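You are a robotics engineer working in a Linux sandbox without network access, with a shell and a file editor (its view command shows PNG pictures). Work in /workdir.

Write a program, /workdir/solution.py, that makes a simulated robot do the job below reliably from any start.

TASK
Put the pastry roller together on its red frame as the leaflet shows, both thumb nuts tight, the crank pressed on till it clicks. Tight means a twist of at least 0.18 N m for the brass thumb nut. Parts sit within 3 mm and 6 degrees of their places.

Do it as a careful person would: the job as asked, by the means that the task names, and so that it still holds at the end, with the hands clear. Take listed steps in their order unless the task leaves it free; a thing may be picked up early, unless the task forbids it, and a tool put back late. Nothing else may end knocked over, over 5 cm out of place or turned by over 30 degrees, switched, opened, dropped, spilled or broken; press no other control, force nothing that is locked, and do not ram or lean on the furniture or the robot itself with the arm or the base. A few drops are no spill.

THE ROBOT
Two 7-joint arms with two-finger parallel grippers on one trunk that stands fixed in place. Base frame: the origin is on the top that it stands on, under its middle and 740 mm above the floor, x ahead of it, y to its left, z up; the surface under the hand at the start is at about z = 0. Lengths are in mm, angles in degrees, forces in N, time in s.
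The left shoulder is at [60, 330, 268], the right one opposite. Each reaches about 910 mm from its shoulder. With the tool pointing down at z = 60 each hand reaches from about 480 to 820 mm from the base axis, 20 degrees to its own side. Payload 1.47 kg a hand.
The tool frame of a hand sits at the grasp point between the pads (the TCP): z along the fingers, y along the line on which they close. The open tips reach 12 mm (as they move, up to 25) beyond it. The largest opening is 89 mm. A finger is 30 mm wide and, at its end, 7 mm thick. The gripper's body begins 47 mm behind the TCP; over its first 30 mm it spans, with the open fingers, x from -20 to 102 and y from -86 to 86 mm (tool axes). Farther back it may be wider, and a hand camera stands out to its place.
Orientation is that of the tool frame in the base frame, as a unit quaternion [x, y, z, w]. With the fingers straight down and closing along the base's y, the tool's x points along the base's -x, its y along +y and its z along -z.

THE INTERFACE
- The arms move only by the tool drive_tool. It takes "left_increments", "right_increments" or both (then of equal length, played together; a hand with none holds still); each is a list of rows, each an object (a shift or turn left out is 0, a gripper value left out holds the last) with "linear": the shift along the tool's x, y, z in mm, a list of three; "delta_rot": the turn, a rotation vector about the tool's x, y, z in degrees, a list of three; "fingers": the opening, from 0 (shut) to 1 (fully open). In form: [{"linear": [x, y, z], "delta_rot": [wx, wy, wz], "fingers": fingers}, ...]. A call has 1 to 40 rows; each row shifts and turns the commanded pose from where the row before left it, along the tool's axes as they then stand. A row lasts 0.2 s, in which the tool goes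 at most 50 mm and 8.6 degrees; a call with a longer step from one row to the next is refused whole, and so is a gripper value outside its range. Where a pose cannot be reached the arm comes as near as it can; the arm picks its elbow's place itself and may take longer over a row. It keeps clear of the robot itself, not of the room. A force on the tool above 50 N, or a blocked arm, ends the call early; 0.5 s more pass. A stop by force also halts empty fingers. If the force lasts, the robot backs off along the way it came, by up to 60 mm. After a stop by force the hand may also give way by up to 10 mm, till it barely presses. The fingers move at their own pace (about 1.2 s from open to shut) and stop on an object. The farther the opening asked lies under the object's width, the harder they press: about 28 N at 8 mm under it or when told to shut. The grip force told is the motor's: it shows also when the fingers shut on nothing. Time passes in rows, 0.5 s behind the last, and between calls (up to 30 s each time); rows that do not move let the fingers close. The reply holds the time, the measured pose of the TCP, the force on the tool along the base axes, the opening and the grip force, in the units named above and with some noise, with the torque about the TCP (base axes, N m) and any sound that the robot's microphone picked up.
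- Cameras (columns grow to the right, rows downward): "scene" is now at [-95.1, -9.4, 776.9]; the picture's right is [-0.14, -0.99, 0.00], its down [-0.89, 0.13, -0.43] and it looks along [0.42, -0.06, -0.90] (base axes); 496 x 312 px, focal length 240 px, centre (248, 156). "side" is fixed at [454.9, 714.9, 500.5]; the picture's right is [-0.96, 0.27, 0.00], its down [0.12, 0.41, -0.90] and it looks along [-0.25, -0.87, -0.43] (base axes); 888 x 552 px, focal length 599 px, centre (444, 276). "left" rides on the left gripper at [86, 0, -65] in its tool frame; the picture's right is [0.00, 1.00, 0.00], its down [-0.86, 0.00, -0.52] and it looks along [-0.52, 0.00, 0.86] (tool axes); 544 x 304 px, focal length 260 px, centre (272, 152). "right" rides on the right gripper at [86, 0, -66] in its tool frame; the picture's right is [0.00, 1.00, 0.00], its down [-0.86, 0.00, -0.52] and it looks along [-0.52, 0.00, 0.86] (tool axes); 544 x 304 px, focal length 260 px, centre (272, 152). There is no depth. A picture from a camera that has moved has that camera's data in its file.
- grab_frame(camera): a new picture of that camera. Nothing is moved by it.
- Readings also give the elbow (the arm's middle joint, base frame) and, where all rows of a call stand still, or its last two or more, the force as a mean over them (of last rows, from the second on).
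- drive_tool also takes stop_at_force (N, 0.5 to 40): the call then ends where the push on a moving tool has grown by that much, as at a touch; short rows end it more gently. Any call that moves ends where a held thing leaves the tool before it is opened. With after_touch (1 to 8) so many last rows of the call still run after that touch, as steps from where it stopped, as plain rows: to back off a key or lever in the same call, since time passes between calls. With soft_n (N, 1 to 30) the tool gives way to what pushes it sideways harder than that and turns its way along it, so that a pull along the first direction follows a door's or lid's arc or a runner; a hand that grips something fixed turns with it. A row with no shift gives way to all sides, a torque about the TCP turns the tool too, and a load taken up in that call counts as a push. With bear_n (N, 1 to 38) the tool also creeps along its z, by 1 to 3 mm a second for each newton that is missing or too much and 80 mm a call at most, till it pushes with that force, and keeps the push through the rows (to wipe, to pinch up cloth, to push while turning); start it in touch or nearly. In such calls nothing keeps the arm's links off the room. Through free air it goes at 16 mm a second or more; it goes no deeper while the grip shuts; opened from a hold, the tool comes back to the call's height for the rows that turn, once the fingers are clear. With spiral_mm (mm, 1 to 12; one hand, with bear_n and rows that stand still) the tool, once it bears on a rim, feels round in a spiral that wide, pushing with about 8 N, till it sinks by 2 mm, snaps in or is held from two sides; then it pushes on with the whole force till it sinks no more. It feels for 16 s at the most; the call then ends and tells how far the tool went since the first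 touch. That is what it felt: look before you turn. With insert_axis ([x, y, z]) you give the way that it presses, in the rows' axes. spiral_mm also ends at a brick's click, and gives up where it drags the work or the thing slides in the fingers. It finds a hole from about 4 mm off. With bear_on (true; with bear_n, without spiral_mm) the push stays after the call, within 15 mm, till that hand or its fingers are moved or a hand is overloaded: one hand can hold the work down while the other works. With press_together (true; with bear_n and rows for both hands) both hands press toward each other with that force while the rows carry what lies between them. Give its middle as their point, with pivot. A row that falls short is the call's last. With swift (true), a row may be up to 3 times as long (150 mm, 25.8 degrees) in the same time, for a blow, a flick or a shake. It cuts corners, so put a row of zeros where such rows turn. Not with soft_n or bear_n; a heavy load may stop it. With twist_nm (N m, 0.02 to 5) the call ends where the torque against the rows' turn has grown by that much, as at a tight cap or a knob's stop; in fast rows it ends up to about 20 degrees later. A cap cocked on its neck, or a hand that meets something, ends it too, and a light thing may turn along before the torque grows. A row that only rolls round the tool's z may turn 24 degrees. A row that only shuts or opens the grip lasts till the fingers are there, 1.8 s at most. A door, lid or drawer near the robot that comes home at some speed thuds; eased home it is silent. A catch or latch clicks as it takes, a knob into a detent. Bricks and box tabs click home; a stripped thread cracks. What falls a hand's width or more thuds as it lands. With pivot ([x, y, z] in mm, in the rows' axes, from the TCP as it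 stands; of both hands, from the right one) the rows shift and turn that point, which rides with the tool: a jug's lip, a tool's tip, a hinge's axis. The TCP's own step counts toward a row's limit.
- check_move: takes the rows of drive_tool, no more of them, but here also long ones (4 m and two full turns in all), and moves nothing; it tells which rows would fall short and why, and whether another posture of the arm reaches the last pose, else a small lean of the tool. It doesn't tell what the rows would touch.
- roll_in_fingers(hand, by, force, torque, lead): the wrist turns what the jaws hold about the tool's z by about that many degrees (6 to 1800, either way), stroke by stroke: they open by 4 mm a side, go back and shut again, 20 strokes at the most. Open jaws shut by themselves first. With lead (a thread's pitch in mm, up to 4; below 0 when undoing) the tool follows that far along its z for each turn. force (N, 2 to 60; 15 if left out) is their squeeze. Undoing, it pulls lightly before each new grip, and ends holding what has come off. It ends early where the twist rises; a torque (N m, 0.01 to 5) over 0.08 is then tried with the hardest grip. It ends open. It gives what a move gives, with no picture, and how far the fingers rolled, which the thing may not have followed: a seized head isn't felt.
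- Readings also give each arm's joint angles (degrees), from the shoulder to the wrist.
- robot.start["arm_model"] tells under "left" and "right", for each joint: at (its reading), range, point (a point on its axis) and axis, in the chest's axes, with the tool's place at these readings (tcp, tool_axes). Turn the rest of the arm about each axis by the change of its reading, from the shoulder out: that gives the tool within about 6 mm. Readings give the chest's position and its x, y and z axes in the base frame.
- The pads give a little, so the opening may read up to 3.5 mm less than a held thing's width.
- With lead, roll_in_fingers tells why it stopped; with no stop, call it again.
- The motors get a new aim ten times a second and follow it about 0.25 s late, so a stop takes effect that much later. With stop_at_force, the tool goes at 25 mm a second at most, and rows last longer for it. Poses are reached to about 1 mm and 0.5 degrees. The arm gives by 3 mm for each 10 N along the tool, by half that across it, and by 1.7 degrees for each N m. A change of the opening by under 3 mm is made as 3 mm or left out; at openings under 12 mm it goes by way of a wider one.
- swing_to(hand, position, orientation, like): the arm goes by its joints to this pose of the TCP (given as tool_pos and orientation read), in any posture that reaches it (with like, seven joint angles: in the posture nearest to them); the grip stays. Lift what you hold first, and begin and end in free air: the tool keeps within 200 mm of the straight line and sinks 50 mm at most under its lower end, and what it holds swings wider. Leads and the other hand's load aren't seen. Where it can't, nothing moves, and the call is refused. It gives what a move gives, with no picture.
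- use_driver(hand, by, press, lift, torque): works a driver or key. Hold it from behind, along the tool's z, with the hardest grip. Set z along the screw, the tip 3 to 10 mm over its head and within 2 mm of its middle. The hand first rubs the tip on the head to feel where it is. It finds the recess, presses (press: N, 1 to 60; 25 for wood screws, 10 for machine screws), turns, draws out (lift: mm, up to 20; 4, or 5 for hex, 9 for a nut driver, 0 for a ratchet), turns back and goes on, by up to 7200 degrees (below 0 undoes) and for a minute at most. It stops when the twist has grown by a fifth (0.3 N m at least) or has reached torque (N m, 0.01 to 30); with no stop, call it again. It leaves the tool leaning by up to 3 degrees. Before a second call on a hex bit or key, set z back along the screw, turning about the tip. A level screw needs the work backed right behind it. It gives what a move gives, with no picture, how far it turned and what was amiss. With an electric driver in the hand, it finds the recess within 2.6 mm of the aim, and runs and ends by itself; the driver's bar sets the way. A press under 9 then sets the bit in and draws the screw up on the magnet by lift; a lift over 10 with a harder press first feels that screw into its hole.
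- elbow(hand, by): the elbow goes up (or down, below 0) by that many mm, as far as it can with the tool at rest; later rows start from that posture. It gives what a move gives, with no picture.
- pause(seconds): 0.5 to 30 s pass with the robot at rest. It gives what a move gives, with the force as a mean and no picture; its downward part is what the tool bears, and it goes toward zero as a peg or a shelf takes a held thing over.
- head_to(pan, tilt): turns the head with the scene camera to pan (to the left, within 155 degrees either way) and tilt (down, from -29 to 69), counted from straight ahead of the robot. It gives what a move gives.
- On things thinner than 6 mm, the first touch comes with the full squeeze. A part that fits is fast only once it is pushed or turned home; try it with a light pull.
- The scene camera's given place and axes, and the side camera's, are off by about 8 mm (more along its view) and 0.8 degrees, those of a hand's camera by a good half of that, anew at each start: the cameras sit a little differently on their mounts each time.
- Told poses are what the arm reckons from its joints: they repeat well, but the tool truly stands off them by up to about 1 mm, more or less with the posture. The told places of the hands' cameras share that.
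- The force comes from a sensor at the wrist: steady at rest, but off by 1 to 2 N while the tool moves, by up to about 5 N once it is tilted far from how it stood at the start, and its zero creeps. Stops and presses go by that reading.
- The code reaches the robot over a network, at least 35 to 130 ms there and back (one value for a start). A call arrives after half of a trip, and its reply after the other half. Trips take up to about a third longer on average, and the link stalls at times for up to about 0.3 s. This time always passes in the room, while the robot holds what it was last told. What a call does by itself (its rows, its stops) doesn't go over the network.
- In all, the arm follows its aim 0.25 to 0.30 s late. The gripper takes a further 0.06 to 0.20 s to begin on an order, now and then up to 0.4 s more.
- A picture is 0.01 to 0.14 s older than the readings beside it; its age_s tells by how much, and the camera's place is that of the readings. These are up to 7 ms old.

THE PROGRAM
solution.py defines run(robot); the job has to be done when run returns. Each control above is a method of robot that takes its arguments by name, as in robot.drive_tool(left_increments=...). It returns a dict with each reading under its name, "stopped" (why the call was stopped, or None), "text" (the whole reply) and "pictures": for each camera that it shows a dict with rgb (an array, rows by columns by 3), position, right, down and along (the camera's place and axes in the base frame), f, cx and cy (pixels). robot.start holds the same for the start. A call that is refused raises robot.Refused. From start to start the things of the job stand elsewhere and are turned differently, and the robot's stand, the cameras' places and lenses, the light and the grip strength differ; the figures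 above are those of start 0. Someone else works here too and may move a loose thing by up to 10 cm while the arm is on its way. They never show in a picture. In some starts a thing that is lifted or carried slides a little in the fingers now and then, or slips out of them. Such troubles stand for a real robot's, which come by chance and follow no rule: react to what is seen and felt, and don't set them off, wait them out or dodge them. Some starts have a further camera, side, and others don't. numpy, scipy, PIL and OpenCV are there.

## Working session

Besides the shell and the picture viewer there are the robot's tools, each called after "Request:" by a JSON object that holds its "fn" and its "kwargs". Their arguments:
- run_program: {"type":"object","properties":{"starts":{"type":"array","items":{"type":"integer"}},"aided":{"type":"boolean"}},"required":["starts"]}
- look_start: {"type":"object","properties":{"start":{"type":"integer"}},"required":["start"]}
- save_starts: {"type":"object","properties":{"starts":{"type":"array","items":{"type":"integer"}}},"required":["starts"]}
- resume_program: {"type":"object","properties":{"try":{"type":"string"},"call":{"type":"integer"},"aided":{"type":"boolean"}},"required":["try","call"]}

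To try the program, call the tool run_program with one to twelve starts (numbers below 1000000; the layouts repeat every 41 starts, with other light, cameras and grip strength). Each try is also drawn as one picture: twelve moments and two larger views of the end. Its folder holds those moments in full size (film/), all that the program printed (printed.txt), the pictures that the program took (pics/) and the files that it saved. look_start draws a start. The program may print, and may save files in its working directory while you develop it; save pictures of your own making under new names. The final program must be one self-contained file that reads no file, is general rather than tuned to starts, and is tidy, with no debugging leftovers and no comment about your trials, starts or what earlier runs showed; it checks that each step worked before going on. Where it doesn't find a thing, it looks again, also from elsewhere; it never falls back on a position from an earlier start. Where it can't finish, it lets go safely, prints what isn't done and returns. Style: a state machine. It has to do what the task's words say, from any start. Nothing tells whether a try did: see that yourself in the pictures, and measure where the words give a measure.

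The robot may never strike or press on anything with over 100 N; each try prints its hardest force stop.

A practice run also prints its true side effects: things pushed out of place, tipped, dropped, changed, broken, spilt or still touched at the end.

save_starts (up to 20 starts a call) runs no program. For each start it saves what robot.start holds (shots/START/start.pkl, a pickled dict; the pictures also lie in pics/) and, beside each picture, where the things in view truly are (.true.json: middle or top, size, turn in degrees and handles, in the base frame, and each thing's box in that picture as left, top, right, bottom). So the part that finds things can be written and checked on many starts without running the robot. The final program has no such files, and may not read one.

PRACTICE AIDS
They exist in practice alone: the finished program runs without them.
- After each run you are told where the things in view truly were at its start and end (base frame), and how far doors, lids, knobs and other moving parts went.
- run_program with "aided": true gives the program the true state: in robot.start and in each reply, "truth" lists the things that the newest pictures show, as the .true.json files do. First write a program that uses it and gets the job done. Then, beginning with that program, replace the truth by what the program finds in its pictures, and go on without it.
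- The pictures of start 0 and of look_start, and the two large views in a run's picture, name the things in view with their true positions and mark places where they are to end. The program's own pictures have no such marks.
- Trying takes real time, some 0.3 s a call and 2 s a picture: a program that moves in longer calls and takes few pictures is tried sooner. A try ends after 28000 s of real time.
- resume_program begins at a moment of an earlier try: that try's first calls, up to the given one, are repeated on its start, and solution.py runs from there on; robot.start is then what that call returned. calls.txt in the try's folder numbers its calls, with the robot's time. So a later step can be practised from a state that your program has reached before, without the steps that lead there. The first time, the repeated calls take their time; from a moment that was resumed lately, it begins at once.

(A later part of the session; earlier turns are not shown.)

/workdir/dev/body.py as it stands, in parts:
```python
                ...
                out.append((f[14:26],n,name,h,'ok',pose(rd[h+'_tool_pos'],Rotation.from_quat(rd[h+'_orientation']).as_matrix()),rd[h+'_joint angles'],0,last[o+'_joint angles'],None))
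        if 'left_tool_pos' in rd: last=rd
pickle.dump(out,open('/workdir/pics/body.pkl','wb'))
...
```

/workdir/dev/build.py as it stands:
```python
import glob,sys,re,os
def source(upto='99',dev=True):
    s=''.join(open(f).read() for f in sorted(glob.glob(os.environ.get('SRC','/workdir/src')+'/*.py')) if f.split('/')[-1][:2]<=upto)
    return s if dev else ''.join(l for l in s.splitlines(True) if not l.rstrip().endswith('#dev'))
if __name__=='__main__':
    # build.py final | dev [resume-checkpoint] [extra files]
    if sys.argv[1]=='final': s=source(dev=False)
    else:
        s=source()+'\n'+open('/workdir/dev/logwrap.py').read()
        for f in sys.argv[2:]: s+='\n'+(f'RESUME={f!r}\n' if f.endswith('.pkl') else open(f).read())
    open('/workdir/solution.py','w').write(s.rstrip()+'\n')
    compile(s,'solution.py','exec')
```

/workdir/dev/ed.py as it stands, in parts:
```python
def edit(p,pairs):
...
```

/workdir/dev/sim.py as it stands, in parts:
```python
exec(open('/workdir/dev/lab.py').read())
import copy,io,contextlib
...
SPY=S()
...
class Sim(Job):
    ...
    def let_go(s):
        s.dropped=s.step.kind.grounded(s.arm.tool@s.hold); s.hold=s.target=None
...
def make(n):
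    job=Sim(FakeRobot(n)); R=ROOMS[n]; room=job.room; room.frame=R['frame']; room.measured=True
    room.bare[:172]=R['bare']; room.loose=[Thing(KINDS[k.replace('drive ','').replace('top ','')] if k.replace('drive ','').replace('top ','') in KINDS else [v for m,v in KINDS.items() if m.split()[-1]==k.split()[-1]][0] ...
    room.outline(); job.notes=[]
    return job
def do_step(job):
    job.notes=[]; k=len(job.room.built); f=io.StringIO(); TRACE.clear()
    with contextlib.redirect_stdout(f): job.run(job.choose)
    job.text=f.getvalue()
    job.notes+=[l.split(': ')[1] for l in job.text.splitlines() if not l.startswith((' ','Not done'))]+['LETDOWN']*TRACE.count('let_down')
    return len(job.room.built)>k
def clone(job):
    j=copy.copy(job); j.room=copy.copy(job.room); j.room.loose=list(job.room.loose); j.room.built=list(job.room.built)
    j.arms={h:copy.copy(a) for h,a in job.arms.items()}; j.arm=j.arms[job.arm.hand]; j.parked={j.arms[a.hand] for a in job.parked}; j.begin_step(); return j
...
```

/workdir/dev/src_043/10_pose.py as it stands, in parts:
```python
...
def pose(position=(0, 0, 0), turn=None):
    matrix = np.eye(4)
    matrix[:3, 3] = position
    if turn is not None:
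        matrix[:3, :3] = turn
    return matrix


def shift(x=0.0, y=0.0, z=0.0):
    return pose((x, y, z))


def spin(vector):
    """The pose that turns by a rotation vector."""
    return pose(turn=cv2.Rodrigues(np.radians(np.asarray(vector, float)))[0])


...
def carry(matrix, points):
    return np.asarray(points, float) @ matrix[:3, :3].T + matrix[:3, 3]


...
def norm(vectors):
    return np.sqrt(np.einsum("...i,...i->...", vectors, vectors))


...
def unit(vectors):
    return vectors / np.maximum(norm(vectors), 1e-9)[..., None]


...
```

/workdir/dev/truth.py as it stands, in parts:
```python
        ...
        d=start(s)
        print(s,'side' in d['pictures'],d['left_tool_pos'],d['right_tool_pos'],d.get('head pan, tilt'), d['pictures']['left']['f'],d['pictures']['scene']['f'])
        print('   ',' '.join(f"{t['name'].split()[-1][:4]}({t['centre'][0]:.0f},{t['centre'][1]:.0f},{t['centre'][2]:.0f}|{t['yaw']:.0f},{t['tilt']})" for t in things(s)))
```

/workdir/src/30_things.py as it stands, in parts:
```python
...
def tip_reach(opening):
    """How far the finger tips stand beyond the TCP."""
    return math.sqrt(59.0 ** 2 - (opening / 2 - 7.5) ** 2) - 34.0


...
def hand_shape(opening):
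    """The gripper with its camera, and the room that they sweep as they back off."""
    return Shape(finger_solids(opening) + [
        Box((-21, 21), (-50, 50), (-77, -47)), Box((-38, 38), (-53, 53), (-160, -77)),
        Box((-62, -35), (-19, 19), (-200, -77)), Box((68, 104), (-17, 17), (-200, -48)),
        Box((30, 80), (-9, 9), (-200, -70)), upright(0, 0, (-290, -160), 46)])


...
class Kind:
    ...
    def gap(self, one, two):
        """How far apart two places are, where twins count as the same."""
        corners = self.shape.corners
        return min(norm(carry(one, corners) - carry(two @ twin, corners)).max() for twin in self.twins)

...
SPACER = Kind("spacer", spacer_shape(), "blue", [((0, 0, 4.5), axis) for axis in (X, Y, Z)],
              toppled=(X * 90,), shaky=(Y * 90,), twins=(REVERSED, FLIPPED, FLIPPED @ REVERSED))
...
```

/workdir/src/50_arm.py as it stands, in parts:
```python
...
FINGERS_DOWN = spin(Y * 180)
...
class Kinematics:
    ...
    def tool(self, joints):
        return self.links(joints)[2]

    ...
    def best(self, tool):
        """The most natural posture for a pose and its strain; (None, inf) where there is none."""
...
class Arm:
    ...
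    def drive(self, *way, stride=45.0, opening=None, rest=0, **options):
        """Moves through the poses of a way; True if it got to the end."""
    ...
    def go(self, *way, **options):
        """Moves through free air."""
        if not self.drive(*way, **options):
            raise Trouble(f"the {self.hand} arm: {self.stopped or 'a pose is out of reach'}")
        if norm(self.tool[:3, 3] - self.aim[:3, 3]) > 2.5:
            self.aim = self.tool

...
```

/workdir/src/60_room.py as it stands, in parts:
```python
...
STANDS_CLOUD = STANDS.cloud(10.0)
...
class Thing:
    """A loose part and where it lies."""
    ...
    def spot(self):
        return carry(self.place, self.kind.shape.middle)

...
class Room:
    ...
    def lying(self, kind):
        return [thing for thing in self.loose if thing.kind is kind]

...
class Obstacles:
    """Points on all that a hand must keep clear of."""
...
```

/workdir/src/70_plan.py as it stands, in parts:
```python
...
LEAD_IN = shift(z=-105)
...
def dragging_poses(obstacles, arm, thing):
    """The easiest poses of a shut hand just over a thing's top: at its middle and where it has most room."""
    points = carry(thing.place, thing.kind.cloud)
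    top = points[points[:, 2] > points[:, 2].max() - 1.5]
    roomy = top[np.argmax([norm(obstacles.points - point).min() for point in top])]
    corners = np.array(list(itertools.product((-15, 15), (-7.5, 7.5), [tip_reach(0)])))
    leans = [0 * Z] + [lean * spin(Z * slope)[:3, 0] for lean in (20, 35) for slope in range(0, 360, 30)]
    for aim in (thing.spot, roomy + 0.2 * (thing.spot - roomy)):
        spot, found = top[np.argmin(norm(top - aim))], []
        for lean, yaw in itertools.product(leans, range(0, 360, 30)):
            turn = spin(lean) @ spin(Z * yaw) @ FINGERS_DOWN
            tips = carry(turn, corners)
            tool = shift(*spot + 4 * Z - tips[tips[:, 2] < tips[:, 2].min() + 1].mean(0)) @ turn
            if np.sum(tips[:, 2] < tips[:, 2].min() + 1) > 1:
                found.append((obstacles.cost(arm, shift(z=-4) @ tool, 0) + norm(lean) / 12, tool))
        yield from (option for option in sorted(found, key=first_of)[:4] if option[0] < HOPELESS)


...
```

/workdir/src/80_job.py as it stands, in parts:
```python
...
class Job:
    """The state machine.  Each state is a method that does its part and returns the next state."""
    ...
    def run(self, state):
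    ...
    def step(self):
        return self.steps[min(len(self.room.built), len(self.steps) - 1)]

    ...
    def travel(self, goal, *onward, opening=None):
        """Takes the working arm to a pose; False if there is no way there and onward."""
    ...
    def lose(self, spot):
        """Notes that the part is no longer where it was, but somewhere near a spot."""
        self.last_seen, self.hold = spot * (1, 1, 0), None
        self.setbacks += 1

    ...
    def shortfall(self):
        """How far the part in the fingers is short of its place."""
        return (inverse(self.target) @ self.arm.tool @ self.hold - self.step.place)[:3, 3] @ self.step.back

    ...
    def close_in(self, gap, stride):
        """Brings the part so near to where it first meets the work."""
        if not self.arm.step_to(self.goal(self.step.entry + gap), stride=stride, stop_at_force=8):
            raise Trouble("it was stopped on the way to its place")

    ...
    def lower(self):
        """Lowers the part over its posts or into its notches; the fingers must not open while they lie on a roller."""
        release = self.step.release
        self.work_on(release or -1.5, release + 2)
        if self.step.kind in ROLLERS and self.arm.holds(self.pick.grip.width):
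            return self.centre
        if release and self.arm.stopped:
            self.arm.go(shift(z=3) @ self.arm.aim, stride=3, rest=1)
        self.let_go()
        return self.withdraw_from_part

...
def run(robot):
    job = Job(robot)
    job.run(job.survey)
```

```bash
cd /workdir; python3 - <<'E'
exec(open('/workdir/dev/ed.py').read())
edit('80_job.py',[("""        if release and self.arm.stopped:
""","""        if release and (self.arm.stopped or self.shortfall() < release - 0.7):
""")])
E
grep -l "passed its limit at 50 N" runs/0[34]*/out.txt; cat > dev/t_foot.py <<'E'
src=open('/workdir/dev/sim.py').read().split("if __name__")[0]; exec(src)
def shove(s):
    p=s.pick; s.failed_picks.append(p); s.setbacks+=1; s.room.loose.remove(p.thing)
    s.room.loose.append(Thing(p.thing.kind,shift(*(0.85*p.way if p.on_top else p.way-5*unit(p.way)))@p.thing.place)); s.notes.append(f'{"drag" if p.on_top else "shove"} {p.arm.hand[0]} {p.thing.kind.name[:3]}{p.way[:2].round()}c{p.cost:.0f} z{p.tool[:3,2]} x{p.tool[:3,0]}')
    s.arm.drive(shift(*p.way)@p.tool@shift(z=-60)); return s.choose
Sim.shove=shove
base=make(16)
for k,kind,rest,az,yaw in eval(sys.argv[1]):
    j=clone(base); j.room.built=[(s.kind,j.room.frame@s.place) for s in j.steps[:k]]
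    j.room.loose=[t for t in j.room.loose if t.kind is not kind]
    turn=spin(Z*yaw)@kind.rests[rest]; turn=shift(*-carry(turn,kind.shape.middle)[:2])@turn
    for r in np.arange(40,150,1.):
        place=shift(*r*spin(Z*az)[:3,0])@turn
        if norm(carry(place,kind.cloud)[:,:2]).min()>48.5: break
    th=Thing(kind,place); j.room.loose.append(th); t0=time.time()
    ok=do_step(j); print('ok  ' if ok else 'FAIL',kind.name,rest,th.spot.round(),yaw,'%.0fs'%(time.time()-t0),' '.join(j.notes)[:230],flush=True)
E
(timeout 100 python3 dev/t_foot.py '[(4,SPACER,1,37,-15),(4,SPACER,0,0,90),(4,SPACER,0,-60,30),(4,SPACER,1,90,0)]' &
timeout 100 python3 dev/t_foot.py '[(4,SPACER,1,37,165+90),(9,NUT,0,10,0),(5,BLOCK,1,-20,70),(9,NUT,1,-70,0)]'; wait)
```

```text
runs/040_start57/out.txt
ok   spacer 1 [53. 40.  8.] -15 25s drag r spa[174.  47.]c31 z[-0.5  -0.29 -0.82] x[ 0.71  0.41 -0.57] Sl28 Dl1
ok   spacer 1 [58. 43.  8.] 255 29s drag r spa[147.  85.]c29 z[-0.57 -0.   -0.82] x[ 0.  1. -0.] Sl24 Dr3
FAIL spacer 0 [56.  0.  4.] 90 62s GIVEUP no hand can get at it no hand can get at it no hand can get at it no hand can get at it
```

```bash
cd /workdir; python3 - <<'E'
exec(open('/workdir/dev/ed.py').read())
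edit('70_plan.py',[("for lean in (20, 35) for slope","for lean in (20, 35, 50) for slope")])
E
grep -B8 -A3 "passed its limit at 50 N" runs/040_start57/out.txt | cut -c1-200 | head -30
python3 - <<'E'
exec(open('/workdir/dev/lab.py').read())
T={18:'feel',3:'right',7:'left',16:'foot37',22:'foot-40',25:'foot75'}
m={tuple(np.round(start(n)['left_tool_pos']).tolist()+np.round(start(n)['right_tool_pos']).tolist()):t for n,t in T.items()}
print(m)
open('/workdir/dev/x_fix.py','w').write('TESTS='+repr(m)+'''
class Done(BaseException): pass
def which(): 
    k=np.r_[SPY.start['left_tool_pos'],SPY.start['right_tool_pos']]
    return TESTS[min(TESTS,key=lambda t:norm(k-t))]
_cp=checkpoint; F={}
def truth(job,name):
    rep=SPY._r.grab_frame(camera=job.arm.hand); print('TRUTH',[(t['name'],t['centre'],t['yaw'],t['tilt']) for t in rep['truth'] if any(n in t['name'] for n in name)],job.room.frame[:2,3])
def checkpoint(job,state):
    _cp(job,state)
    if state.__name__=='inspect' and len(job.room.built)>=2: truth(job,('spacer','wooden'))
    if _time.time()-_t0>1150 or len(job.room.built)>=5 or F.get('done'): raise Done()
def main(robot):
    job=Job(robot); print('TEST',which())
    if which().startswith('foot'): job.steps=job.steps[3:5]
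    elif which()=='right': job.steps=job.steps[:3]+job.steps[4:2:-1]+job.steps[5:]
    try: job.run(job.survey)
    except Done: print('DONE')
_centre=Job.centre
def centre(self):
    if which() in ('right','left') and not F.get('c'):
        F['c']=1; arm=self.arm; side=1 if which()=='left' else -1
        start=shift(z=1)@pose(arm.tool[:3,3],arm.aim[:3,:3]); arm.go(start,stride=2,rest=1)
        arm.drive(shift(y=side*8)@start,stride=1,stop_at_force=6); arm.drive(shift(0,side*0.8,-1.2)@arm.aim,rest=2); self.let_go(); return self.withdraw_from_part
    return _centre(self)
Job.centre=centre
_offer=Job.offer
def offer(self):
    if which().startswith('foot'):
        if F.get('put'): print('GOT IT BACK'); F['done']=1; return self.set_down
        az=float(which()[4:]); radial=spin(Z*az)[:3,0]; arm=self.arm
        for r,lean,yaw in itertools.product((67,71,76),(25,35,18,45),(90,-90)):
            tool=shift(*radial*r+9*Z)@spin(np.cross(Z,radial)*lean)@spin(Z*(az+yaw))@FINGERS_DOWN@shift(z=-tip_reach(14))
            if arm.kinematics.best(tool)[0] is not None and Obstacles.gap(hand_shape(21),tool,STANDS_CLOUD)>2 and self.travel(tool@LEAD_IN,tool):
                arm.drive(tool,stride=5,stop_at_force=6); self.let_go(); arm.go(arm.aim@shift(z=-100)); F['put']=1
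                truth(self,('spacer',)); self.steps=self.steps[:1]; self.room.loose=[t for t in self.room.loose if t.kind is not SPACER]; self.lose(radial*r+50*radial); return self.choose
        print('NO POSE'); raise Done()
    nxt=_offer(self)
    if which()=='feel' and self.step.kind is SPACER: self.target=shift(0.5,1.8)@self.target; self.close_in(3,stride=3)
    return nxt
Job.offer=offer
_note=Job.note_things
def note_things(self,sightings,views,least):
    if F.get('put'): sightings=[s for s in sightings if s.kind is not SPACER or norm(s.spot[:2])<300 and all(norm(s.spot-o)>20 for o in F['others'])]
    _note(self,sightings,views,least)
    F.setdefault('others',[t.spot for t in self.room.lying(SPACER)])
Job.note_things=note_things
''')
E
python3 dev/build.py dev dev/x_fix.py
(nohup timeout 900 python3 dev/t_foot.py '[(4,SPACER,0,0,90),(4,SPACER,0,-60,30),(4,SPACER,1,90,0),(9,NUT,0,10,0),(5,BLOCK,1,-20,70),(9,NUT,1,-70,0),(12,CRANK,0,20,100),(5,BLOCK,0,40,130)]' > /tmp/foot.txt 2>&1 &) ; (nohup timeout 1100 python3 dev/sim.py 'range(0,40)' 0 > /tmp/sim0.txt 2>&1 &)
```

```text
  [93] load 14.0 [0.77 0.77] [-1.35  1.32 -0.88] [-1.35  1.32 -0.88]
  [93] target [ 0.27 -0.34  0.06  0.   -0.    0.05] [0.83 0.7 ]
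  [94] aim [ 1.36  0.51 -0.41] [ 0.13 -0.13  0.32]
  [95] aim [ 1.16  0.21 -0.31] [ 0.13 -0.13  0.32]
[95] t=161 == lower (lower right bearing block)
  [96] TEXT stopped in row 12 (right hand): the force on the tool changed by as much as was asked; the commanded pose now lies on the row's line, as far along as the tool got
  [96] sink 92.19 [1.16 0.41] [ 0.2  0.1 -0.2] [-0.03  0.04 -0.01] False
  [97] TEXT the right tool went since the first touch: [-1.3, -0.3, -0.4]
  [97] TEXT stopped in row 8 (right hand): the force on the tool passed its limit at 50 N (the readings are from after the stop); the commanded pose is now the measured one
  [97] feel 17.19 [ -1.5  -0.3 -75.1] stopped in row 8 (right hand): the force on the tool passed its limit at 50 N (the readings are from after the stop); the commanded pose is now the measured one
[99] t=189 == withdraw_from_part (lower right bearing block)
[101] t=192 == inspect (lower right bearing block)
  [102] on frame 0.09 [-0.44  0.22  0.09  0.04  0.06 -0.37] [0.77 0.82 0.76 0.84 0.37]
{(316.0, -56.0, 374.0, 410.0, -455.0, 353.0): 'feel', (391.0, -25.0, 382.0, 68.0, -730.0, 402.0): 'right', (463.0, 6.0, 316.0, 419.0, -459.0, 379.0): 'left', (318.0, 41.0, 382.0, 285.0, -270.0, 420.0): 'foot37', (390.0, -37.0, 291.0, 408.0, -423.0, 344.0): 'foot-40', (392.0, -1.0, 390.0, 436.0, -456.0, 382.0): 'foot75'}
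```

Request:
{"fn": "run_program", "kwargs": {"starts": [18,3,7,16,22,25], "aided": true}}

```text
start 18: the program ran to its end; ended at 312 s after 210 calls; force stops 0; side effects: none; picture: runs/045_start18/film.png
truly, at the start (base frame, mm): bearing block middle [82.0, -95.0, 15.0], turned 120.0 degrees; bearing block middle [438.0, -91.0, 15.0], turned 37.0 degrees; roller spacer middle [202.0, -145.0, 5.0], turned 38.0 degrees; bearing block middle [167.0, 186.0, 15.0], turned 155.0 degrees; bearing block middle [265.0, 246.0, 15.0], turned 113.0 degrees; roller spacer middle [359.0, 292.0, 5.0], turned 3.0 degrees; wooden drive roller middle [356.0, -212.0, 18.0], turned -86.0 degrees; white top roller middle [361.0, -293.0, 18.0], turned -91.0 degrees; roller bridge middle [541.0, 221.0, 12.0], turned 156.0 degrees; feed chute middle [34.0, -233.0, 9.0], turned 175.0 degrees; brass thumb nut middle [183.0, 354.0, 9.0], turned -14.0 degrees; brass thumb nut middle [168.0, -26.0, 9.0], turned 22.0 degrees; roller crank middle [351.0, -382.0, 10.0], turned -6.0 degrees; pink tiffin tier middle [325.0, -560.0, 15.0], turned 0.0 degrees; pastry roller leaflet middle [607.0, -89.0, 133.0], turned -91.0 degrees; blue tiffin lid middle [325.0, -688.0, 14.0], turned 0.0 degrees
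truly, at the end (base frame, mm): bearing block middle [82.0, -95.0, 15.0], turned 120.0 degrees; bearing block middle [340.0, 10.0, 70.0], turned 90.0 degrees; roller spacer middle [340.0, -130.0, 90.0], turned -90.0 degrees; bearing block middle [167.0, 186.0, 15.0], turned 155.0 degrees; bearing block middle [340.0, -130.0, 70.0], turned 90.0 degrees; roller spacer middle [340.0, 10.0, 90.0], turned -90.0 degrees; wooden drive roller middle [341.0, -70.0, 80.0], turned 180.0 degrees; white top roller middle [361.0, -293.0, 18.0], turned -91.0 degrees; roller bridge middle [541.0, 221.0, 12.0], turned 156.0 degrees; feed chute middle [34.0, -233.0, 9.0], turned 175.0 degrees; brass thumb nut middle [183.0, 354.0, 9.0], turned -14.0 degrees; brass thumb nut middle [168.0, -26.0, 9.0], turned 22.0 degrees; roller crank middle [351.0, -382.0, 10.0], turned -6.0 degrees; pastry roller leaflet middle [607.0, -89.0, 133.0], turned -91.0 degrees; blue tiffin lid middle [325.0, -688.0, 14.0], turned 0.0 degrees; pink tiffin tier middle [325.0, -560.0, 15.0], turned 0.0 degrees
[207] t=311 == choose (upper left bearing block)
DONE
clock 311.4 real 669 cpu 51

start 3: the program ran to its end; ended at 517 s after 333 calls; force stops 0; side effects: none; picture: runs/045_start3/film.png
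truly, at the start (base frame, mm): bearing block middle [249.0, -205.0, 15.0], turned 116.0 degrees; bearing block middle [352.0, -115.0, 15.0], turned 89.0 degrees; roller spacer middle [188.0, -415.0, 5.0], turned 85.0 degrees; bearing block middle [219.0, -43.0, 15.0], turned 63.0 degrees; bearing block middle [433.0, -294.0, 15.0], turned -115.0 degrees; roller spacer middle [138.0, -249.0, 5.0], turned -178.0 degrees; wooden drive roller middle [335.0, -510.0, 18.0], turned -79.0 degrees; white top roller middle [407.0, -596.0, 18.0], turned -96.0 degrees; roller bridge middle [466.0, -176.0, 12.0], turned -90.0 degrees; feed chute middle [97.0, -622.0, 9.0], turned 54.0 degrees; brass thumb nut middle [561.0, -95.0, 9.0], turned 106.0 degrees; brass thumb nut middle [289.0, -148.0, 9.0], turned 26.0 degrees; roller crank middle [335.0, -693.0, 10.0], turned 2.0 degrees; yellow stamp shell middle [360.0, 70.0, 17.0], turned -90.0 degrees; green stamp shell middle [440.0, 70.0, 17.0], turned -100.0 degrees; orange stamp shell middle [280.0, 70.0, 17.0], turned -82.0 degrees
truly, at the end (base frame, mm): bearing block middle [249.0, -205.0, 15.0], turned 116.0 degrees; bearing block middle [339.0, -290.0, 70.0], turned 91.0 degrees; roller spacer middle [340.0, -290.0, 90.0], turned 89.0 degrees; bearing block middle [340.0, -431.0, 70.0], turned 90.0 degrees; bearing block middle [433.0, -294.0, 15.0], turned -115.0 degrees; roller spacer middle [340.0, -430.0, 90.0], turned 90.0 degrees; wooden drive roller middle [340.0, -372.0, 80.0], turned -179.0 degrees; white top roller middle [407.0, -596.0, 18.0], turned -96.0 degrees; roller bridge middle [466.0, -176.0, 12.0], turned -90.0 degrees; feed chute middle [97.0, -622.0, 9.0], turned 54.0 degrees; brass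 thumb nut middle [561.0, -95.0, 9.0], turned 106.0 degrees; brass thumb nut middle [289.0, -148.0, 9.0], turned 26.0 degrees; roller crank middle [335.0, -693.0, 10.0], turned 2.0 degrees; pastry roller leaflet middle [613.0, -404.0, 133.0], turned -90.0 degrees; stamp spring middle [390.0, 312.0, 11.0], turned -90.0 degrees; green stamp plunger middle [280.0, 410.0, 34.0], turned -78.0 degrees
[330] t=516 == choose (upper left bearing block)
DONE
clock 516.3 real 1121 cpu 68

start 7: the program ran to its end; ended at 406 s after 261 calls; force stops 0; side effects: none; picture: runs/045_start7/film.png
truly, at the start (base frame, mm): bearing block middle [308.0, 179.0, 15.0], turned -6.0 degrees; bearing block middle [153.0, 188.0, 15.0], turned -179.0 degrees; roller spacer middle [433.0, -147.0, 5.0], turned 161.0 degrees; bearing block middle [213.0, -82.0, 15.0], turned -178.0 degrees; bearing block middle [417.0, -39.0, 15.0], turned 40.0 degrees; roller spacer middle [543.0, 197.0, 5.0], turned 173.0 degrees; wooden drive roller middle [392.0, -234.0, 18.0], turned -96.0 degrees; white top roller middle [399.0, -302.0, 18.0], turned -86.0 degrees; roller bridge middle [463.0, 150.0, 12.0], turned 92.0 degrees; feed chute middle [119.0, -170.0, 9.0], turned -79.0 degrees; brass thumb nut middle [335.0, 72.0, 9.0], turned -174.0 degrees; brass thumb nut middle [421.0, 19.0, 9.0], turned -114.0 degrees; roller crank middle [491.0, -388.0, 10.0], turned -18.0 degrees; pastry roller leaflet middle [624.0, -74.0, 133.0], turned -91.0 degrees; pink tiffin tier middle [325.0, -560.0, 15.0], turned 0.0 degrees; blue tiffin lid middle [325.0, -688.0, 14.0], turned 0.0 degrees
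truly, at the end (base frame, mm): bearing block middle [339.0, -130.0, 70.0], turned 90.0 degrees; bearing block middle [153.0, 188.0, 15.0], turned -179.0 degrees; roller spacer middle [340.0, -130.0, 90.0], turned -90.0 degrees; bearing block middle [213.0, -82.0, 15.0], turned -178.0 degrees; bearing block middle [340.0, 11.0, 70.0], turned 90.0 degrees; roller spacer middle [340.0, 10.0, 90.0], turned 90.0 degrees; wooden drive roller middle [339.0, -67.0, 80.0], turned 180.0 degrees; white top roller middle [399.0, -302.0, 18.0], turned -86.0 degrees; roller bridge middle [463.0, 150.0, 12.0], turned 92.0 degrees; feed chute middle [119.0, -170.0, 9.0], turned -79.0 degrees; brass thumb nut middle [335.0, 72.0, 9.0], turned -174.0 degrees; brass thumb nut middle [421.0, 19.0, 9.0], turned -114.0 degrees; roller crank middle [491.0, -388.0, 10.0], turned -18.0 degrees; pastry roller leaflet middle [624.0, -74.0, 133.0], turned -91.0 degrees; blue tiffin lid middle [325.0, -688.0, 14.0], turned 0.0 degrees; pink tiffin tier middle [325.0, -560.0, 15.0], turned 0.0 degrees
[257] t=406 == choose (upper left bearing block)
DONE
clock 405.7 real 831 cpu 56

start 16: the program ran to its end; ended at 343 s after 204 calls; force stops 0; side effects: roller spacer0 is still touched; picture: runs/045_start16/film.png
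truly, at the start (base frame, mm): bearing block middle [325.0, 241.0, 15.0], turned 5.0 degrees; bearing block middle [274.0, 177.0, 15.0], turned -108.0 degrees; roller spacer middle [463.0, 20.0, 5.0], turned -108.0 degrees; bearing block middle [133.0, 228.0, 15.0], turned 100.0 degrees; bearing block middle [208.0, -47.0, 15.0], turned -23.0 degrees; roller spacer middle [141.0, 182.0, 5.0], turned 108.0 degrees; wooden drive roller middle [360.0, -215.0, 18.0], turned -74.0 degrees; white top roller middle [348.0, -310.0, 18.0], turned -87.0 degrees; roller bridge middle [409.0, 108.0, 12.0], turned -178.0 degrees; feed chute middle [189.0, -337.0, 9.0], turned 75.0 degrees; brass thumb nut middle [431.0, 308.0, 9.0], turned -69.0 degrees; brass thumb nut middle [395.0, 227.0, 9.0], turned -76.0 degrees; roller crank middle [397.0, -392.0, 10.0], turned -5.0 degrees; pastry roller leaflet middle [618.0, -43.0, 133.0], turned -90.0 degrees
truly, at the end (base frame, mm): bearing block middle [325.0, 241.0, 15.0], turned 5.0 degrees; bearing block middle [302.0, 191.0, 15.0], turned -121.0 degrees; roller spacer middle [180.0, 92.0, 57.0], turned 0.0 degrees; bearing block middle [133.0, 228.0, 15.0], turned 100.0 degrees; bearing block middle [208.0, -47.0, 15.0], turned -23.0 degrees; roller spacer middle [141.0, 182.0, 5.0], turned 108.0 degrees; wooden drive roller middle [360.0, -215.0, 18.0], turned -74.0 degrees; white top roller middle [348.0, -310.0, 18.0], turned -87.0 degrees; roller bridge middle [409.0, 108.0, 12.0], turned -178.0 degrees; feed chute middle [189.0, -337.0, 9.0], turned 75.0 degrees; brass thumb nut middle [431.0, 308.0, 9.0], turned -69.0 degrees; brass thumb nut middle [395.0, 227.0, 9.0], turned -76.0 degrees; roller crank middle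 [397.0, -392.0, 10.0], turned -5.0 degrees; orange stamp shell middle [280.0, 370.0, 17.0], turned -82.0 degrees; stamp spring middle [390.0, 612.0, 11.0], turned -90.0 degrees; stamp spring middle [390.0, 540.0, 11.0], turned -90.0 degrees
[203] t=343 == set_down (left spacer)
DONE
clock 342.9 real 696 cpu 48

start 22: the program ran to its end; ended at 561 s after 315 calls; force stops 0; side effects: none; picture: runs/045_start22/film.png
truly, at the start (base frame, mm): bearing block middle [544.0, -18.0, 15.0], turned -148.0 degrees; bearing block middle [128.0, -204.0, 15.0], turned 144.0 degrees; roller spacer middle [193.0, 43.0, 5.0], turned 81.0 degrees; bearing block middle [203.0, -244.0, 15.0], turned -153.0 degrees; bearing block middle [279.0, 15.0, 15.0], turned -48.0 degrees; roller spacer middle [347.0, -100.0, 5.0], turned -180.0 degrees; wooden drive roller middle [347.0, -402.0, 18.0], turned -95.0 degrees; white top roller middle [381.0, -489.0, 18.0], turned -77.0 degrees; roller bridge middle [405.0, 26.0, 12.0], turned 65.0 degrees; feed chute middle [134.0, -555.0, 9.0], turned 141.0 degrees; brass thumb nut middle [390.0, -102.0, 9.0], turned -103.0 degrees; brass thumb nut middle [114.0, -73.0, 9.0], turned -28.0 degrees; roller crank middle [346.0, -583.0, 10.0], turned 0.0 degrees; yellow stamp shell middle [360.0, 170.0, 17.0], turned -90.0 degrees; pastry roller leaflet middle [601.0, -296.0, 133.0], turned -88.0 degrees; green stamp shell middle [440.0, 170.0, 17.0], turned -100.0 degrees
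truly, at the end (base frame, mm): bearing block middle [544.0, -18.0, 15.0], turned -148.0 degrees; bearing block middle [128.0, -204.0, 15.0], turned 144.0 degrees; roller spacer middle [193.0, 43.0, 5.0], turned 81.0 degrees; bearing block middle [203.0, -244.0, 15.0], turned -153.0 degrees; bearing block middle [392.0, 19.0, 15.0], turned -23.0 degrees; roller spacer middle [201.0, -8.0, 5.0], turned 61.0 degrees; wooden drive roller middle [347.0, -402.0, 18.0], turned -95.0 degrees; white top roller middle [381.0, -489.0, 18.0], turned -77.0 degrees; roller bridge middle [414.0, 24.0, 12.0], turned 67.0 degrees; feed chute middle [134.0, -555.0, 9.0], turned 141.0 degrees; brass thumb nut middle [390.0, -102.0, 9.0], turned -103.0 degrees; brass thumb nut middle [114.0, -73.0, 9.0], turned -28.0 degrees; roller crank middle [346.0, -583.0, 10.0], turned 0.0 degrees; orange stamp shell middle [280.0, 170.0, 17.0], turned -82.0 degrees; yellow stamp shell middle [360.0, 170.0, 17.0], turned -90.0 degrees; green stamp shell middle [440.0, 170.0, 17.0], turned -100.0 degrees
[314] t=561 == choose (left spacer)
DONE
clock 560.7 real 1161 cpu 113

start 25: the program ran to its end; ended at 88 s after 73 calls; force stops 0; side effects: roller spacer0 is still touched; picture: runs/045_start25/film.png
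truly, at the start (base frame, mm): bearing block middle [179.0, -108.0, 15.0], turned -178.0 degrees; bearing block middle [313.0, 185.0, 15.0], turned -85.0 degrees; roller spacer middle [230.0, 145.0, 5.0], turned 30.0 degrees; bearing block middle [408.0, 92.0, 15.0], turned -129.0 degrees; bearing block middle [266.0, 283.0, 15.0], turned 68.0 degrees; roller spacer middle [162.0, 80.0, 5.0], turned -126.0 degrees; wooden drive roller middle [275.0, -183.0, 18.0], turned -94.0 degrees; white top roller middle [287.0, -251.0, 18.0], turned -95.0 degrees; roller bridge middle [456.0, 251.0, 12.0], turned -20.0 degrees; feed chute middle [91.0, -134.0, 9.0], turned -178.0 degrees; brass thumb nut middle [137.0, -2.0, 9.0], turned -114.0 degrees; brass thumb nut middle [130.0, 168.0, 9.0], turned -12.0 degrees; roller crank middle [404.0, -327.0, 10.0], turned -12.0 degrees; pastry roller leaflet middle [554.0, -56.0, 133.0], turned -89.0 degrees; pink tiffin tier middle [275.0, -510.0, 15.0], turned 0.0 degrees; tiffin carrier leaflet middle [519.0, -770.0, 133.0], turned -90.0 degrees
truly, at the end (base frame, mm): bearing block middle [179.0, -108.0, 15.0], turned -178.0 degrees; bearing block middle [313.0, 185.0, 15.0], turned -85.0 degrees; roller spacer middle [231.0, 145.0, 57.0], turned 30.0 degrees; bearing block middle [408.0, 92.0, 15.0], turned -129.0 degrees; bearing block middle [266.0, 283.0, 15.0], turned 68.0 degrees; roller spacer middle [162.0, 80.0, 5.0], turned -126.0 degrees; wooden drive roller middle [275.0, -183.0, 18.0], turned -94.0 degrees; white top roller middle [287.0, -251.0, 18.0], turned -95.0 degrees; roller bridge middle [456.0, 251.0, 12.0], turned -20.0 degrees; feed chute middle [91.0, -134.0, 9.0], turned -178.0 degrees; brass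 thumb nut middle [137.0, -2.0, 9.0], turned -114.0 degrees; brass thumb nut middle [130.0, 168.0, 9.0], turned -12.0 degrees; roller crank middle [404.0, -327.0, 10.0], turned -12.0 degrees; orange stamp shell middle [230.0, 420.0, 17.0], turned -82.0 degrees; yellow stamp shell middle [310.0, 420.0, 17.0], turned -90.0 degrees; green stamp shell middle [390.0, 420.0, 17.0], turned -100.0 degrees
NO POSE
DONE
clock 80.0 real 230 cpu 14
```

```bash
cd /workdir; cat /tmp/foot.txt; cat /tmp/sim0.txt | cut -c1-200; for n in 18 3 7; do echo "=== $n"; grep -E "TRUTH|feel|regrip|centre|stuck|: the |: it |on frame" runs/045_start$n/out.txt | cut -c1-220; done
```

```text
FAIL spacer 0 [56.  0.  4.] 90 66s GIVEUP no hand can get at it no hand can get at it no hand can get at it no hand can get at it
FAIL spacer 0 [ 28. -48.   4.] 30 54s GIVEUP no hand can get at it no hand can get at it no hand can get at it no hand can get at it
ok   spacer 1 [ 0. 54.  8.] 0 15s Sr56 Dl9
FAIL thumb nut 0 [61. 11.  9.] 0 230s GIVEUP no hand can get at it no hand can get at it no hand can get at it no hand can get at it
ok   bearing block 1 [ 60. -22.   8.] 70 34s drag r bea[165.  95.]c37 z[-0.66 -0.38 -0.64] x[-0.56 -0.32  0.77] Sr31 Sl20 Dl1
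ok   thumb nut 1 [ 21. -58.  12.] 0 21s drag l thu[130. -75.]c39 z[-0.66  0.38 -0.64] x[-0.5  -0.87 -0.  ] Sr14 Dl7
ok   crank 0 [73. 27. 10.] 100 7s Sr25 Dr4
FAIL bearing block 0 [43. 36. 15.] 130 82s GIVEUP no hand can get at it no hand can get at it no hand can get at it no hand can get at it
0 [290. -60.] 45s  | bea Sr19 Dl1 | thu Sr18 Dl3 | chu Sr17 aside[28. 10.] Dr2
1 [340. -10.] 22s  | spa Sl13 Dl2 | bea Sl13 Dl1 | bea Sl14 aside[-8. -6.] Dl2 | chu Sr16 Dr1
2 [ 341. -261.] 17s  | bea Sr12 Dr2 | bea Sr14 Dr1 | thu Sr16 aside[20.  0.] Dr1
3 [ 340. -360.] 14s  | spa Sr14 Dr1 | spa Sr17 aside[40.  0.] Dr2
4 [340. -60.] 20s  | bri Sl19 aside[30.  0.] Dl2
5 [ 339. -110.] 18s  | thu Sr13 Dr0 | chu Sr28 Dr0
6 [340. -60.] 17s  | spa Sr16 Dr1 | bea Sr13 Dl4 | thu Sl13 Dl2
7 [340. -60.] 22s  | spa Sr13 Dr0 | bea Sl13 Dl7 | bea Sl13 Dl1 | thu Sr12 Dr1
8 [341. -10.] 19s  | bea Sr13 Dr1 | bea Sl13 Dl2 | thu Sl13 Dl2 | chu Sr17 aside[10. 17.] Dr1
9 [340. -60.] 23s  | spa Sr12 Dl0 | bea Sr12 Dr1 | bea Sl18 Dl6 | thu Sl13 aside[10.  0.] Dl2 | chu Sr15 aside[20.  0.] Dl0
10 [ 290. -111.] 49s  | bea Sl13 Dl1 | bea Sr22 Dl1 | thu Sr13 Dr0 | chu Sr16 Dr2 | cra Sr12 Dr1
11 [ 340. -260.] 80s  | spa Sr13 Dr1 | bea Sr13 Dr5 | bea Sr15 Dr5 | thu Sr13 Dr3
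12 [340. -60.] 12s  | bea Sl12 Dl5 | bea Sr15 Dr3 | chu Dl8 aside[10.  0.]
13 [290. -60.] 24s  | spa Sr15 Dr0 | spa Sr19 Dr3 | chu Sr17 aside[40.  0.] Dr2
14 [290. -10.] 14s  | bea Sl13 Dl2 | bea Sl15 Dr2 | cra Sr13 Dr2
15 [340. -60.] 14s  | thu Sl17 aside[40.  0.] Dl2
16 [341. -60.] 14s  | spa Sl14 Dl2 | bea Sl15 aside[ -2. -10.] Dl1 | chu Sr17 aside[20.  0.] Dr0
17 [340. -60.] 14s  | bea Sl12 Dl4 | chu Dr3 aside[ 3. 20.] | cra Sr13 Dr2
18 [340. -60.] 20s  | bea Sl13 Dl2 | bea Sl20 Dl4 | thu Sl15 Dl2 | chu Sr22 aside[ 7. 39.] Dr6
19 [ 340. -160.] 20s  | spa Sr19 Dr2 | bea Sl14 Dl2 | chu Sr17 Dr2
20 [290. -59.] 23s  | spa Sl14 Dl3 | bea Sr15 Dl4 | chu Sr15 Dr0
21 [340. -60.] 17s  | spa Sl15 Dl2 | chu Sr19 aside[10. 17.] Dr1
22 [ 341. -260.] 17s  | bea Sr13 Dr0 | bea Sr15 Dr1 | thu Sl13 Dr4
23 [290. -60.] 19s  | spa Sl14 aside[20.  0.] Dl1 | chu Sr17 Dr2
24 [290. -10.] 25s  | bea Sr13 Dr0 | bea Sl13 Dl2 | bea Sl13 Dl3 | chu Sr17 Dr2
25 [290. -11.] 29s  | thu Sl14 Dl2 | thu Sr21 Dr2
26 [ 340. -260.] 30s  | bea Sr14 aside[15. 26.] Dr1 | bea Sl14 Dr1 | bea Sr41 Dr1 | thu Sr15 Dr0 | chu Sr15 Dr3
27 [ 340. -260.] 33s  | spa shove spa[ -0. -45.]c25 Sr16 Dr2 | bea Sr20 Dr1 | bea Sr21 Dr0 | bri Sr19 Dr0 | chu Sr14 Dr3
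28 [ 340. -160.] 11s  | chu Dr5 aside[ 5. -9.]
29 [ 340. -260.] 17s  | bea Sr15 Dr1 | thu Sr16 Dr1
30 [290. -10.] 16s  | bea Sl13 aside[10.  0.] Dl1 | bea Sl20 Dl2 | chu Sr16 aside[10. 17.] Dr1
31 [290. -10.] 19s  | bea Sl13 Dl2 | thu Sl14 aside[-15. -13.] Dl2 | cra Sr13 Dr2
32 [340. -60.] 15s  | bea Sl12 Dl1
33 [340. -61.] 14s  | bea Sl15 Dl1 | chu Dr4 aside[10.  0.]
34 [290. -60.] 17s  | spa Sl14 Dl3 | spa Sl17 aside[ -5. -30.] Dl6 | bea Sl18 Dr4
35 [ 340. -110.] 24s  | thu Sr13 Dl1 | chu Sr16 aside[20.  0.] Dr2
36 [ 290. -110.] 56s  | spa Sr13 Dl0 | bea Sr17 aside[-2. 10.] Dl0 | thu Sr12 Dr0 | chu Sr20 Dr2
37 [ 340. -260.] 12s  | bea Sr13 Dr0
38 [ 340. -260.] 29s  | bea Sr14 Dr0 | bea Sr19 Dr0 | thu Sr14 Dr4 | chu Sr15 Dr3
39 [ 340. -110.] 12s 
=== 18
TEST feel
  [73] on frame -2.07 [ 0.09  0.21 -2.07  0.2   0.07 -0.51] [0.89 0.95 0.76 0.97 0.42]
  [102] on frame 0.17 [-0.32 -0.04  0.17 -0.44  0.06 -0.47] [0.83 0.89 0.77 0.96 0.39]
[125] t=197 == centre (wooden roller)
  [127] TEXT stopped in row 9 (right hand): the force on the tool changed by as much as was asked; the commanded pose now lies on the row's line, as far along as the tool got
  [129] TEXT stopped in row 6 (right hand): the force on the tool changed by as much as was asked; the commanded pose now lies on the row's line, as far along as the tool got
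  [131] centred [ 1.3  -0.93 80.88]
TRUTH [('roller spacer', [202.0, -145.0, 5.0], 38.0, 0), ('roller spacer', [359.0, 292.0, 5.0], 3.0, 0), ('wooden drive roller', [341.0, -70.0, 80.0], 180.0, 90)] [340.18 -60.03]
  [136] on frame -0.95 [ 1.55 -0.61 -1.12  1.08  0.   -0.33] [0.84 0.87 0.68 0.87 0.7 ]
  [164] TEXT stopped in row 5 (left hand): the force on the tool changed by as much as was asked; the commanded pose now lies on the row's line, as far along as the tool got
  [165] TEXT stopped in row 14 (left hand): the force on the tool changed by as much as was asked; the commanded pose now lies on the row's line, as far along as the tool got
  [167] TEXT stopped in row 6 (left hand): the force on the tool changed by as much as was asked; the commanded pose now lies on the row's line, as far along as the tool got
  [168] TEXT stopped in row 4 (left hand): the force on the tool changed by as much as was asked; the commanded pose now lies on the row's line, as far along as the tool got
  [169] TEXT stopped in row 4 (left hand): the force on the tool changed by as much as was asked; the commanded pose now lies on the row's line, as far along as the tool got
TRUTH [('roller spacer', [202.0, -145.0, 5.0], 38.0, 0), ('roller spacer', [340.0, 10.0, 90.0], -90.0, 0), ('wooden drive roller', [341.0, -70.0, 80.0], 180.0, 90)] [340.18 -60.03]
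  [176] on frame 2.35 [ 0.64 -0.21  2.35  0.02 -0.11  0.04] [0.78 0.82 0.73 0.95 0.4 ]
TRUTH [('roller spacer', [340.0, -130.0, 90.0], -90.0, 0), ('roller spacer', [340.0, 10.0, 90.0], -90.0, 0), ('wooden drive roller', [341.0, -70.0, 80.0], 180.0, 90)] [340.18 -60.03]
  [207] on frame -0.52 [-0.69 -0.48 -0.52  0.27 -0.21 -0.48] [0.77 0.83 0.71 0.94 0.38]
=== 3
  [18] check: left hand would fall short: row 13, 14 (row 13: the arm would meet the other arm; short by 6.0 mm and 2.0 degrees; no clear posture reaches the last pose from here; it does with the tool turned by [-1
  [19] check: left hand would fall short: row 14 (row 14: the arm would meet the other arm; short by 21.0 mm and 0.0 degrees; no clear posture reaches the last pose from here; it does with the tool turned by [-10.0
  [20] check: left hand would fall short: row 14 (row 14: the arm would meet the other arm; short by 4.0 mm and 0.0 degrees; no clear posture reaches the last pose from here; it does with the tool turned by [-10.0,
  [21] check: left hand would fall short: row 14 (row 14: the arm would meet the other arm; short by 4.0 mm and 0.0 degrees; no clear posture reaches the last pose from here; it does with the tool turned by [-10.0,
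  [78] on frame -1.0 [-0.48 -0.64 -1.   -0.06  0.28  0.43] [0.76 0.85 0.68 0.97 0.34]
  [102] TEXT stopped in row 5 (right hand): the force on the tool changed by as much as was asked; the commanded pose now lies on the row's line, as far along as the tool got
  [103] TEXT stopped in row 3 (right hand): the force on the tool changed by as much as was asked; the commanded pose now lies on the row's line, as far along as the tool got
  [104] feel 30.78 [ -1.1   0.7 -74.5] None
  [111] on frame -0.69 [-0.37 -0.59 -0.69 -0.31  0.32  0.82] [0.8  0.92 0.68 0.95 0.33]
[150] t=244 == centre (wooden roller)
  [152] TEXT stopped in row 6 (right hand): the force on the tool changed by as much as was asked; the commanded pose now lies on the row's line, as far along as the tool got
TRUTH [('roller spacer', [188.0, -415.0, 5.0], 85.0, 0), ('roller spacer', [138.0, -249.0, 5.0], -178.0, 0), ('wooden drive roller', [340.0, -372.0, 80.0], -179.0, 90)] [ 340.1  -359.71]
  [158] on frame 1.77 [-0.11 -1.78  2.06 -1.75 -0.    0.99] [0.66 0.78 0.21 0.89 0.65]
  [173] TEXT stopped in row 6 (right hand): the held thing left the tool; the commanded pose is now the measured one
right spacer: the right arm: stopped in row 6 (right hand): the held thing left the tool; the commanded pose is now the measured one
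right spacer: it slipped out of the fingers
  [206] TEXT stopped in row 8 (right hand): the force on the tool changed by as much as was asked; the commanded pose now lies on the row's line, as far along as the tool got
  [231] TEXT stopped in row 4 (right hand): the force on the tool changed by as much as was asked; the commanded pose now lies on the row's line, as far along as the tool got
  [232] TEXT stopped in row 3 (right hand): the force on the tool changed by as much as was asked; the commanded pose now lies on the row's line, as far along as the tool got
  [233] feel 10.41 [ -1.3  -0.7 -65.7] None
TRUTH [('roller spacer', [181.0, -444.0, 5.0], 92.0, 0), ('roller spacer', [340.0, -430.0, 90.0], 90.0, 0), ('wooden drive roller', [340.0, -372.0, 80.0], -179.0, 90)] [ 340.1  -359.71]
  [239] on frame 2.27 [ 0.76 -0.28 -2.73  0.06  0.23  0.63] [0.72 0.89 0.77 0.95 0.2 ]
  [260] TEXT stopped in row 7 (right hand): the force on the tool changed by as much as was asked; the commanded pose now lies on the row's line, as far along as the tool got
  [298] TEXT stopped in row 8 (right hand): the force on the tool changed by as much as was asked; the commanded pose now lies on the row's line, as far along as the tool got
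TRUTH [('roller spacer', [340.0, -290.0, 90.0], 89.0, 0), ('roller spacer', [340.0, -430.0, 90.0], 90.0, 0), ('wooden drive roller', [340.0, -372.0, 80.0], -179.0, 90)] [ 340.1  -359.71]
  [330] on frame 2.65 [ 0.71 -0.14  2.65 -0.09  0.25 -0.39] [0.74 0.79 0.82 0.95 0.36]
=== 7
  [71] on frame -0.58 [-0.81 -0.19 -0.58  0.34  0.32  1.06] [0.74 0.79 0.66 0.89 0.41]
  [105] on frame -0.71 [-0.59 -0.61 -0.71  0.05  0.35 -0.3 ] [0.78 0.91 0.72 0.94 0.29]
[132] t=214 == centre (wooden roller)
  [134] TEXT stopped in row 5 (right hand): the force on the tool changed by as much as was asked; the commanded pose now lies on the row's line, as far along as the tool got
TRUTH [('roller spacer', [433.0, -147.0, 5.0], 161.0, 0), ('roller spacer', [543.0, 197.0, 5.0], 173.0, 0), ('wooden drive roller', [339.0, -67.0, 80.0], -180.0, 90)] [339.83 -59.5 ]
  [140] on frame 3.68 [-0.74 -0.05  3.76 -0.47  0.    0.25] [0.72 0.74 0.63 0.93 0.73]
TRUTH [('roller spacer', [433.0, -147.0, 5.0], 161.0, 0), ('roller spacer', [340.0, 10.0, 101.0], 90.0, 5), ('wooden drive roller', [339.0, -67.0, 80.0], -180.0, 90)] [339.83 -59.5 ]
  [173] on frame 12.01 [-0.04 -0.29  7.01 -0.02  0.53 -0.21] [0.89 0.9  0.85 0.95 0.45]
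  [181] on frame 10.83 [-0.43 -0.05  5.83 -0.74  0.97 -0.14] [0.8  0.81 0.76 0.92 0.68]
[181] t=282 == regrip (left spacer)
[187] t=295 == centre (left spacer)
  [191] TEXT stopped in row 4 (left hand): the force on the tool changed by as much as was asked; the commanded pose now lies on the row's line, as far along as the tool got
  [193] centred [-0.81  0.82 80.76]
TRUTH [('roller spacer', [433.0, -147.0, 5.0], 161.0, 0), ('roller spacer', [340.0, 10.0, 90.0], 90.0, 0), ('wooden drive roller', [339.0, -67.0, 80.0], 180.0, 90)] [339.83 -59.5 ]
  [198] on frame -0.6 [ 0.15  0.16 -0.6  -0.23 -0.01  0.01] [0.78 0.8  0.69 0.67 0.8 ]
  [219] TEXT stopped in row 8 (right hand): the force on the tool changed by as much as was asked; the commanded pose now lies on the row's line, as far along as the tool got
  [249] TEXT stopped in row 6 (left hand): the force on the tool changed by as much as was asked; the commanded pose now lies on the row's line, as far along as the tool got
  [250] TEXT stopped in row 4 (left hand): the force on the tool changed by as much as was asked; the commanded pose now lies on the row's line, as far along as the tool got
  [251] TEXT stopped in row 8 (left hand): it sank and bears again, or is held from two sides; the commanded pose is now the measured one
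  [251] feel 10.15 [  0.3   0.5 -65.8] stopped in row 8 (left hand): it sank and bears again, or is held from two sides; the commanded pose is now the measured one
TRUTH [('roller spacer', [340.0, -130.0, 90.0], -90.0, 0), ('roller spacer', [340.0, 10.0, 90.0], 90.0, 0), ('wooden drive roller', [339.0, -67.0, 80.0], 180.0, 90)] [339.83 -59.5 ]
  [257] on frame 1.63 [ 0.87 -0.38  1.63 -0.1   0.31  0.04] [0.74 0.87 0.74 0.95 0.27]
```

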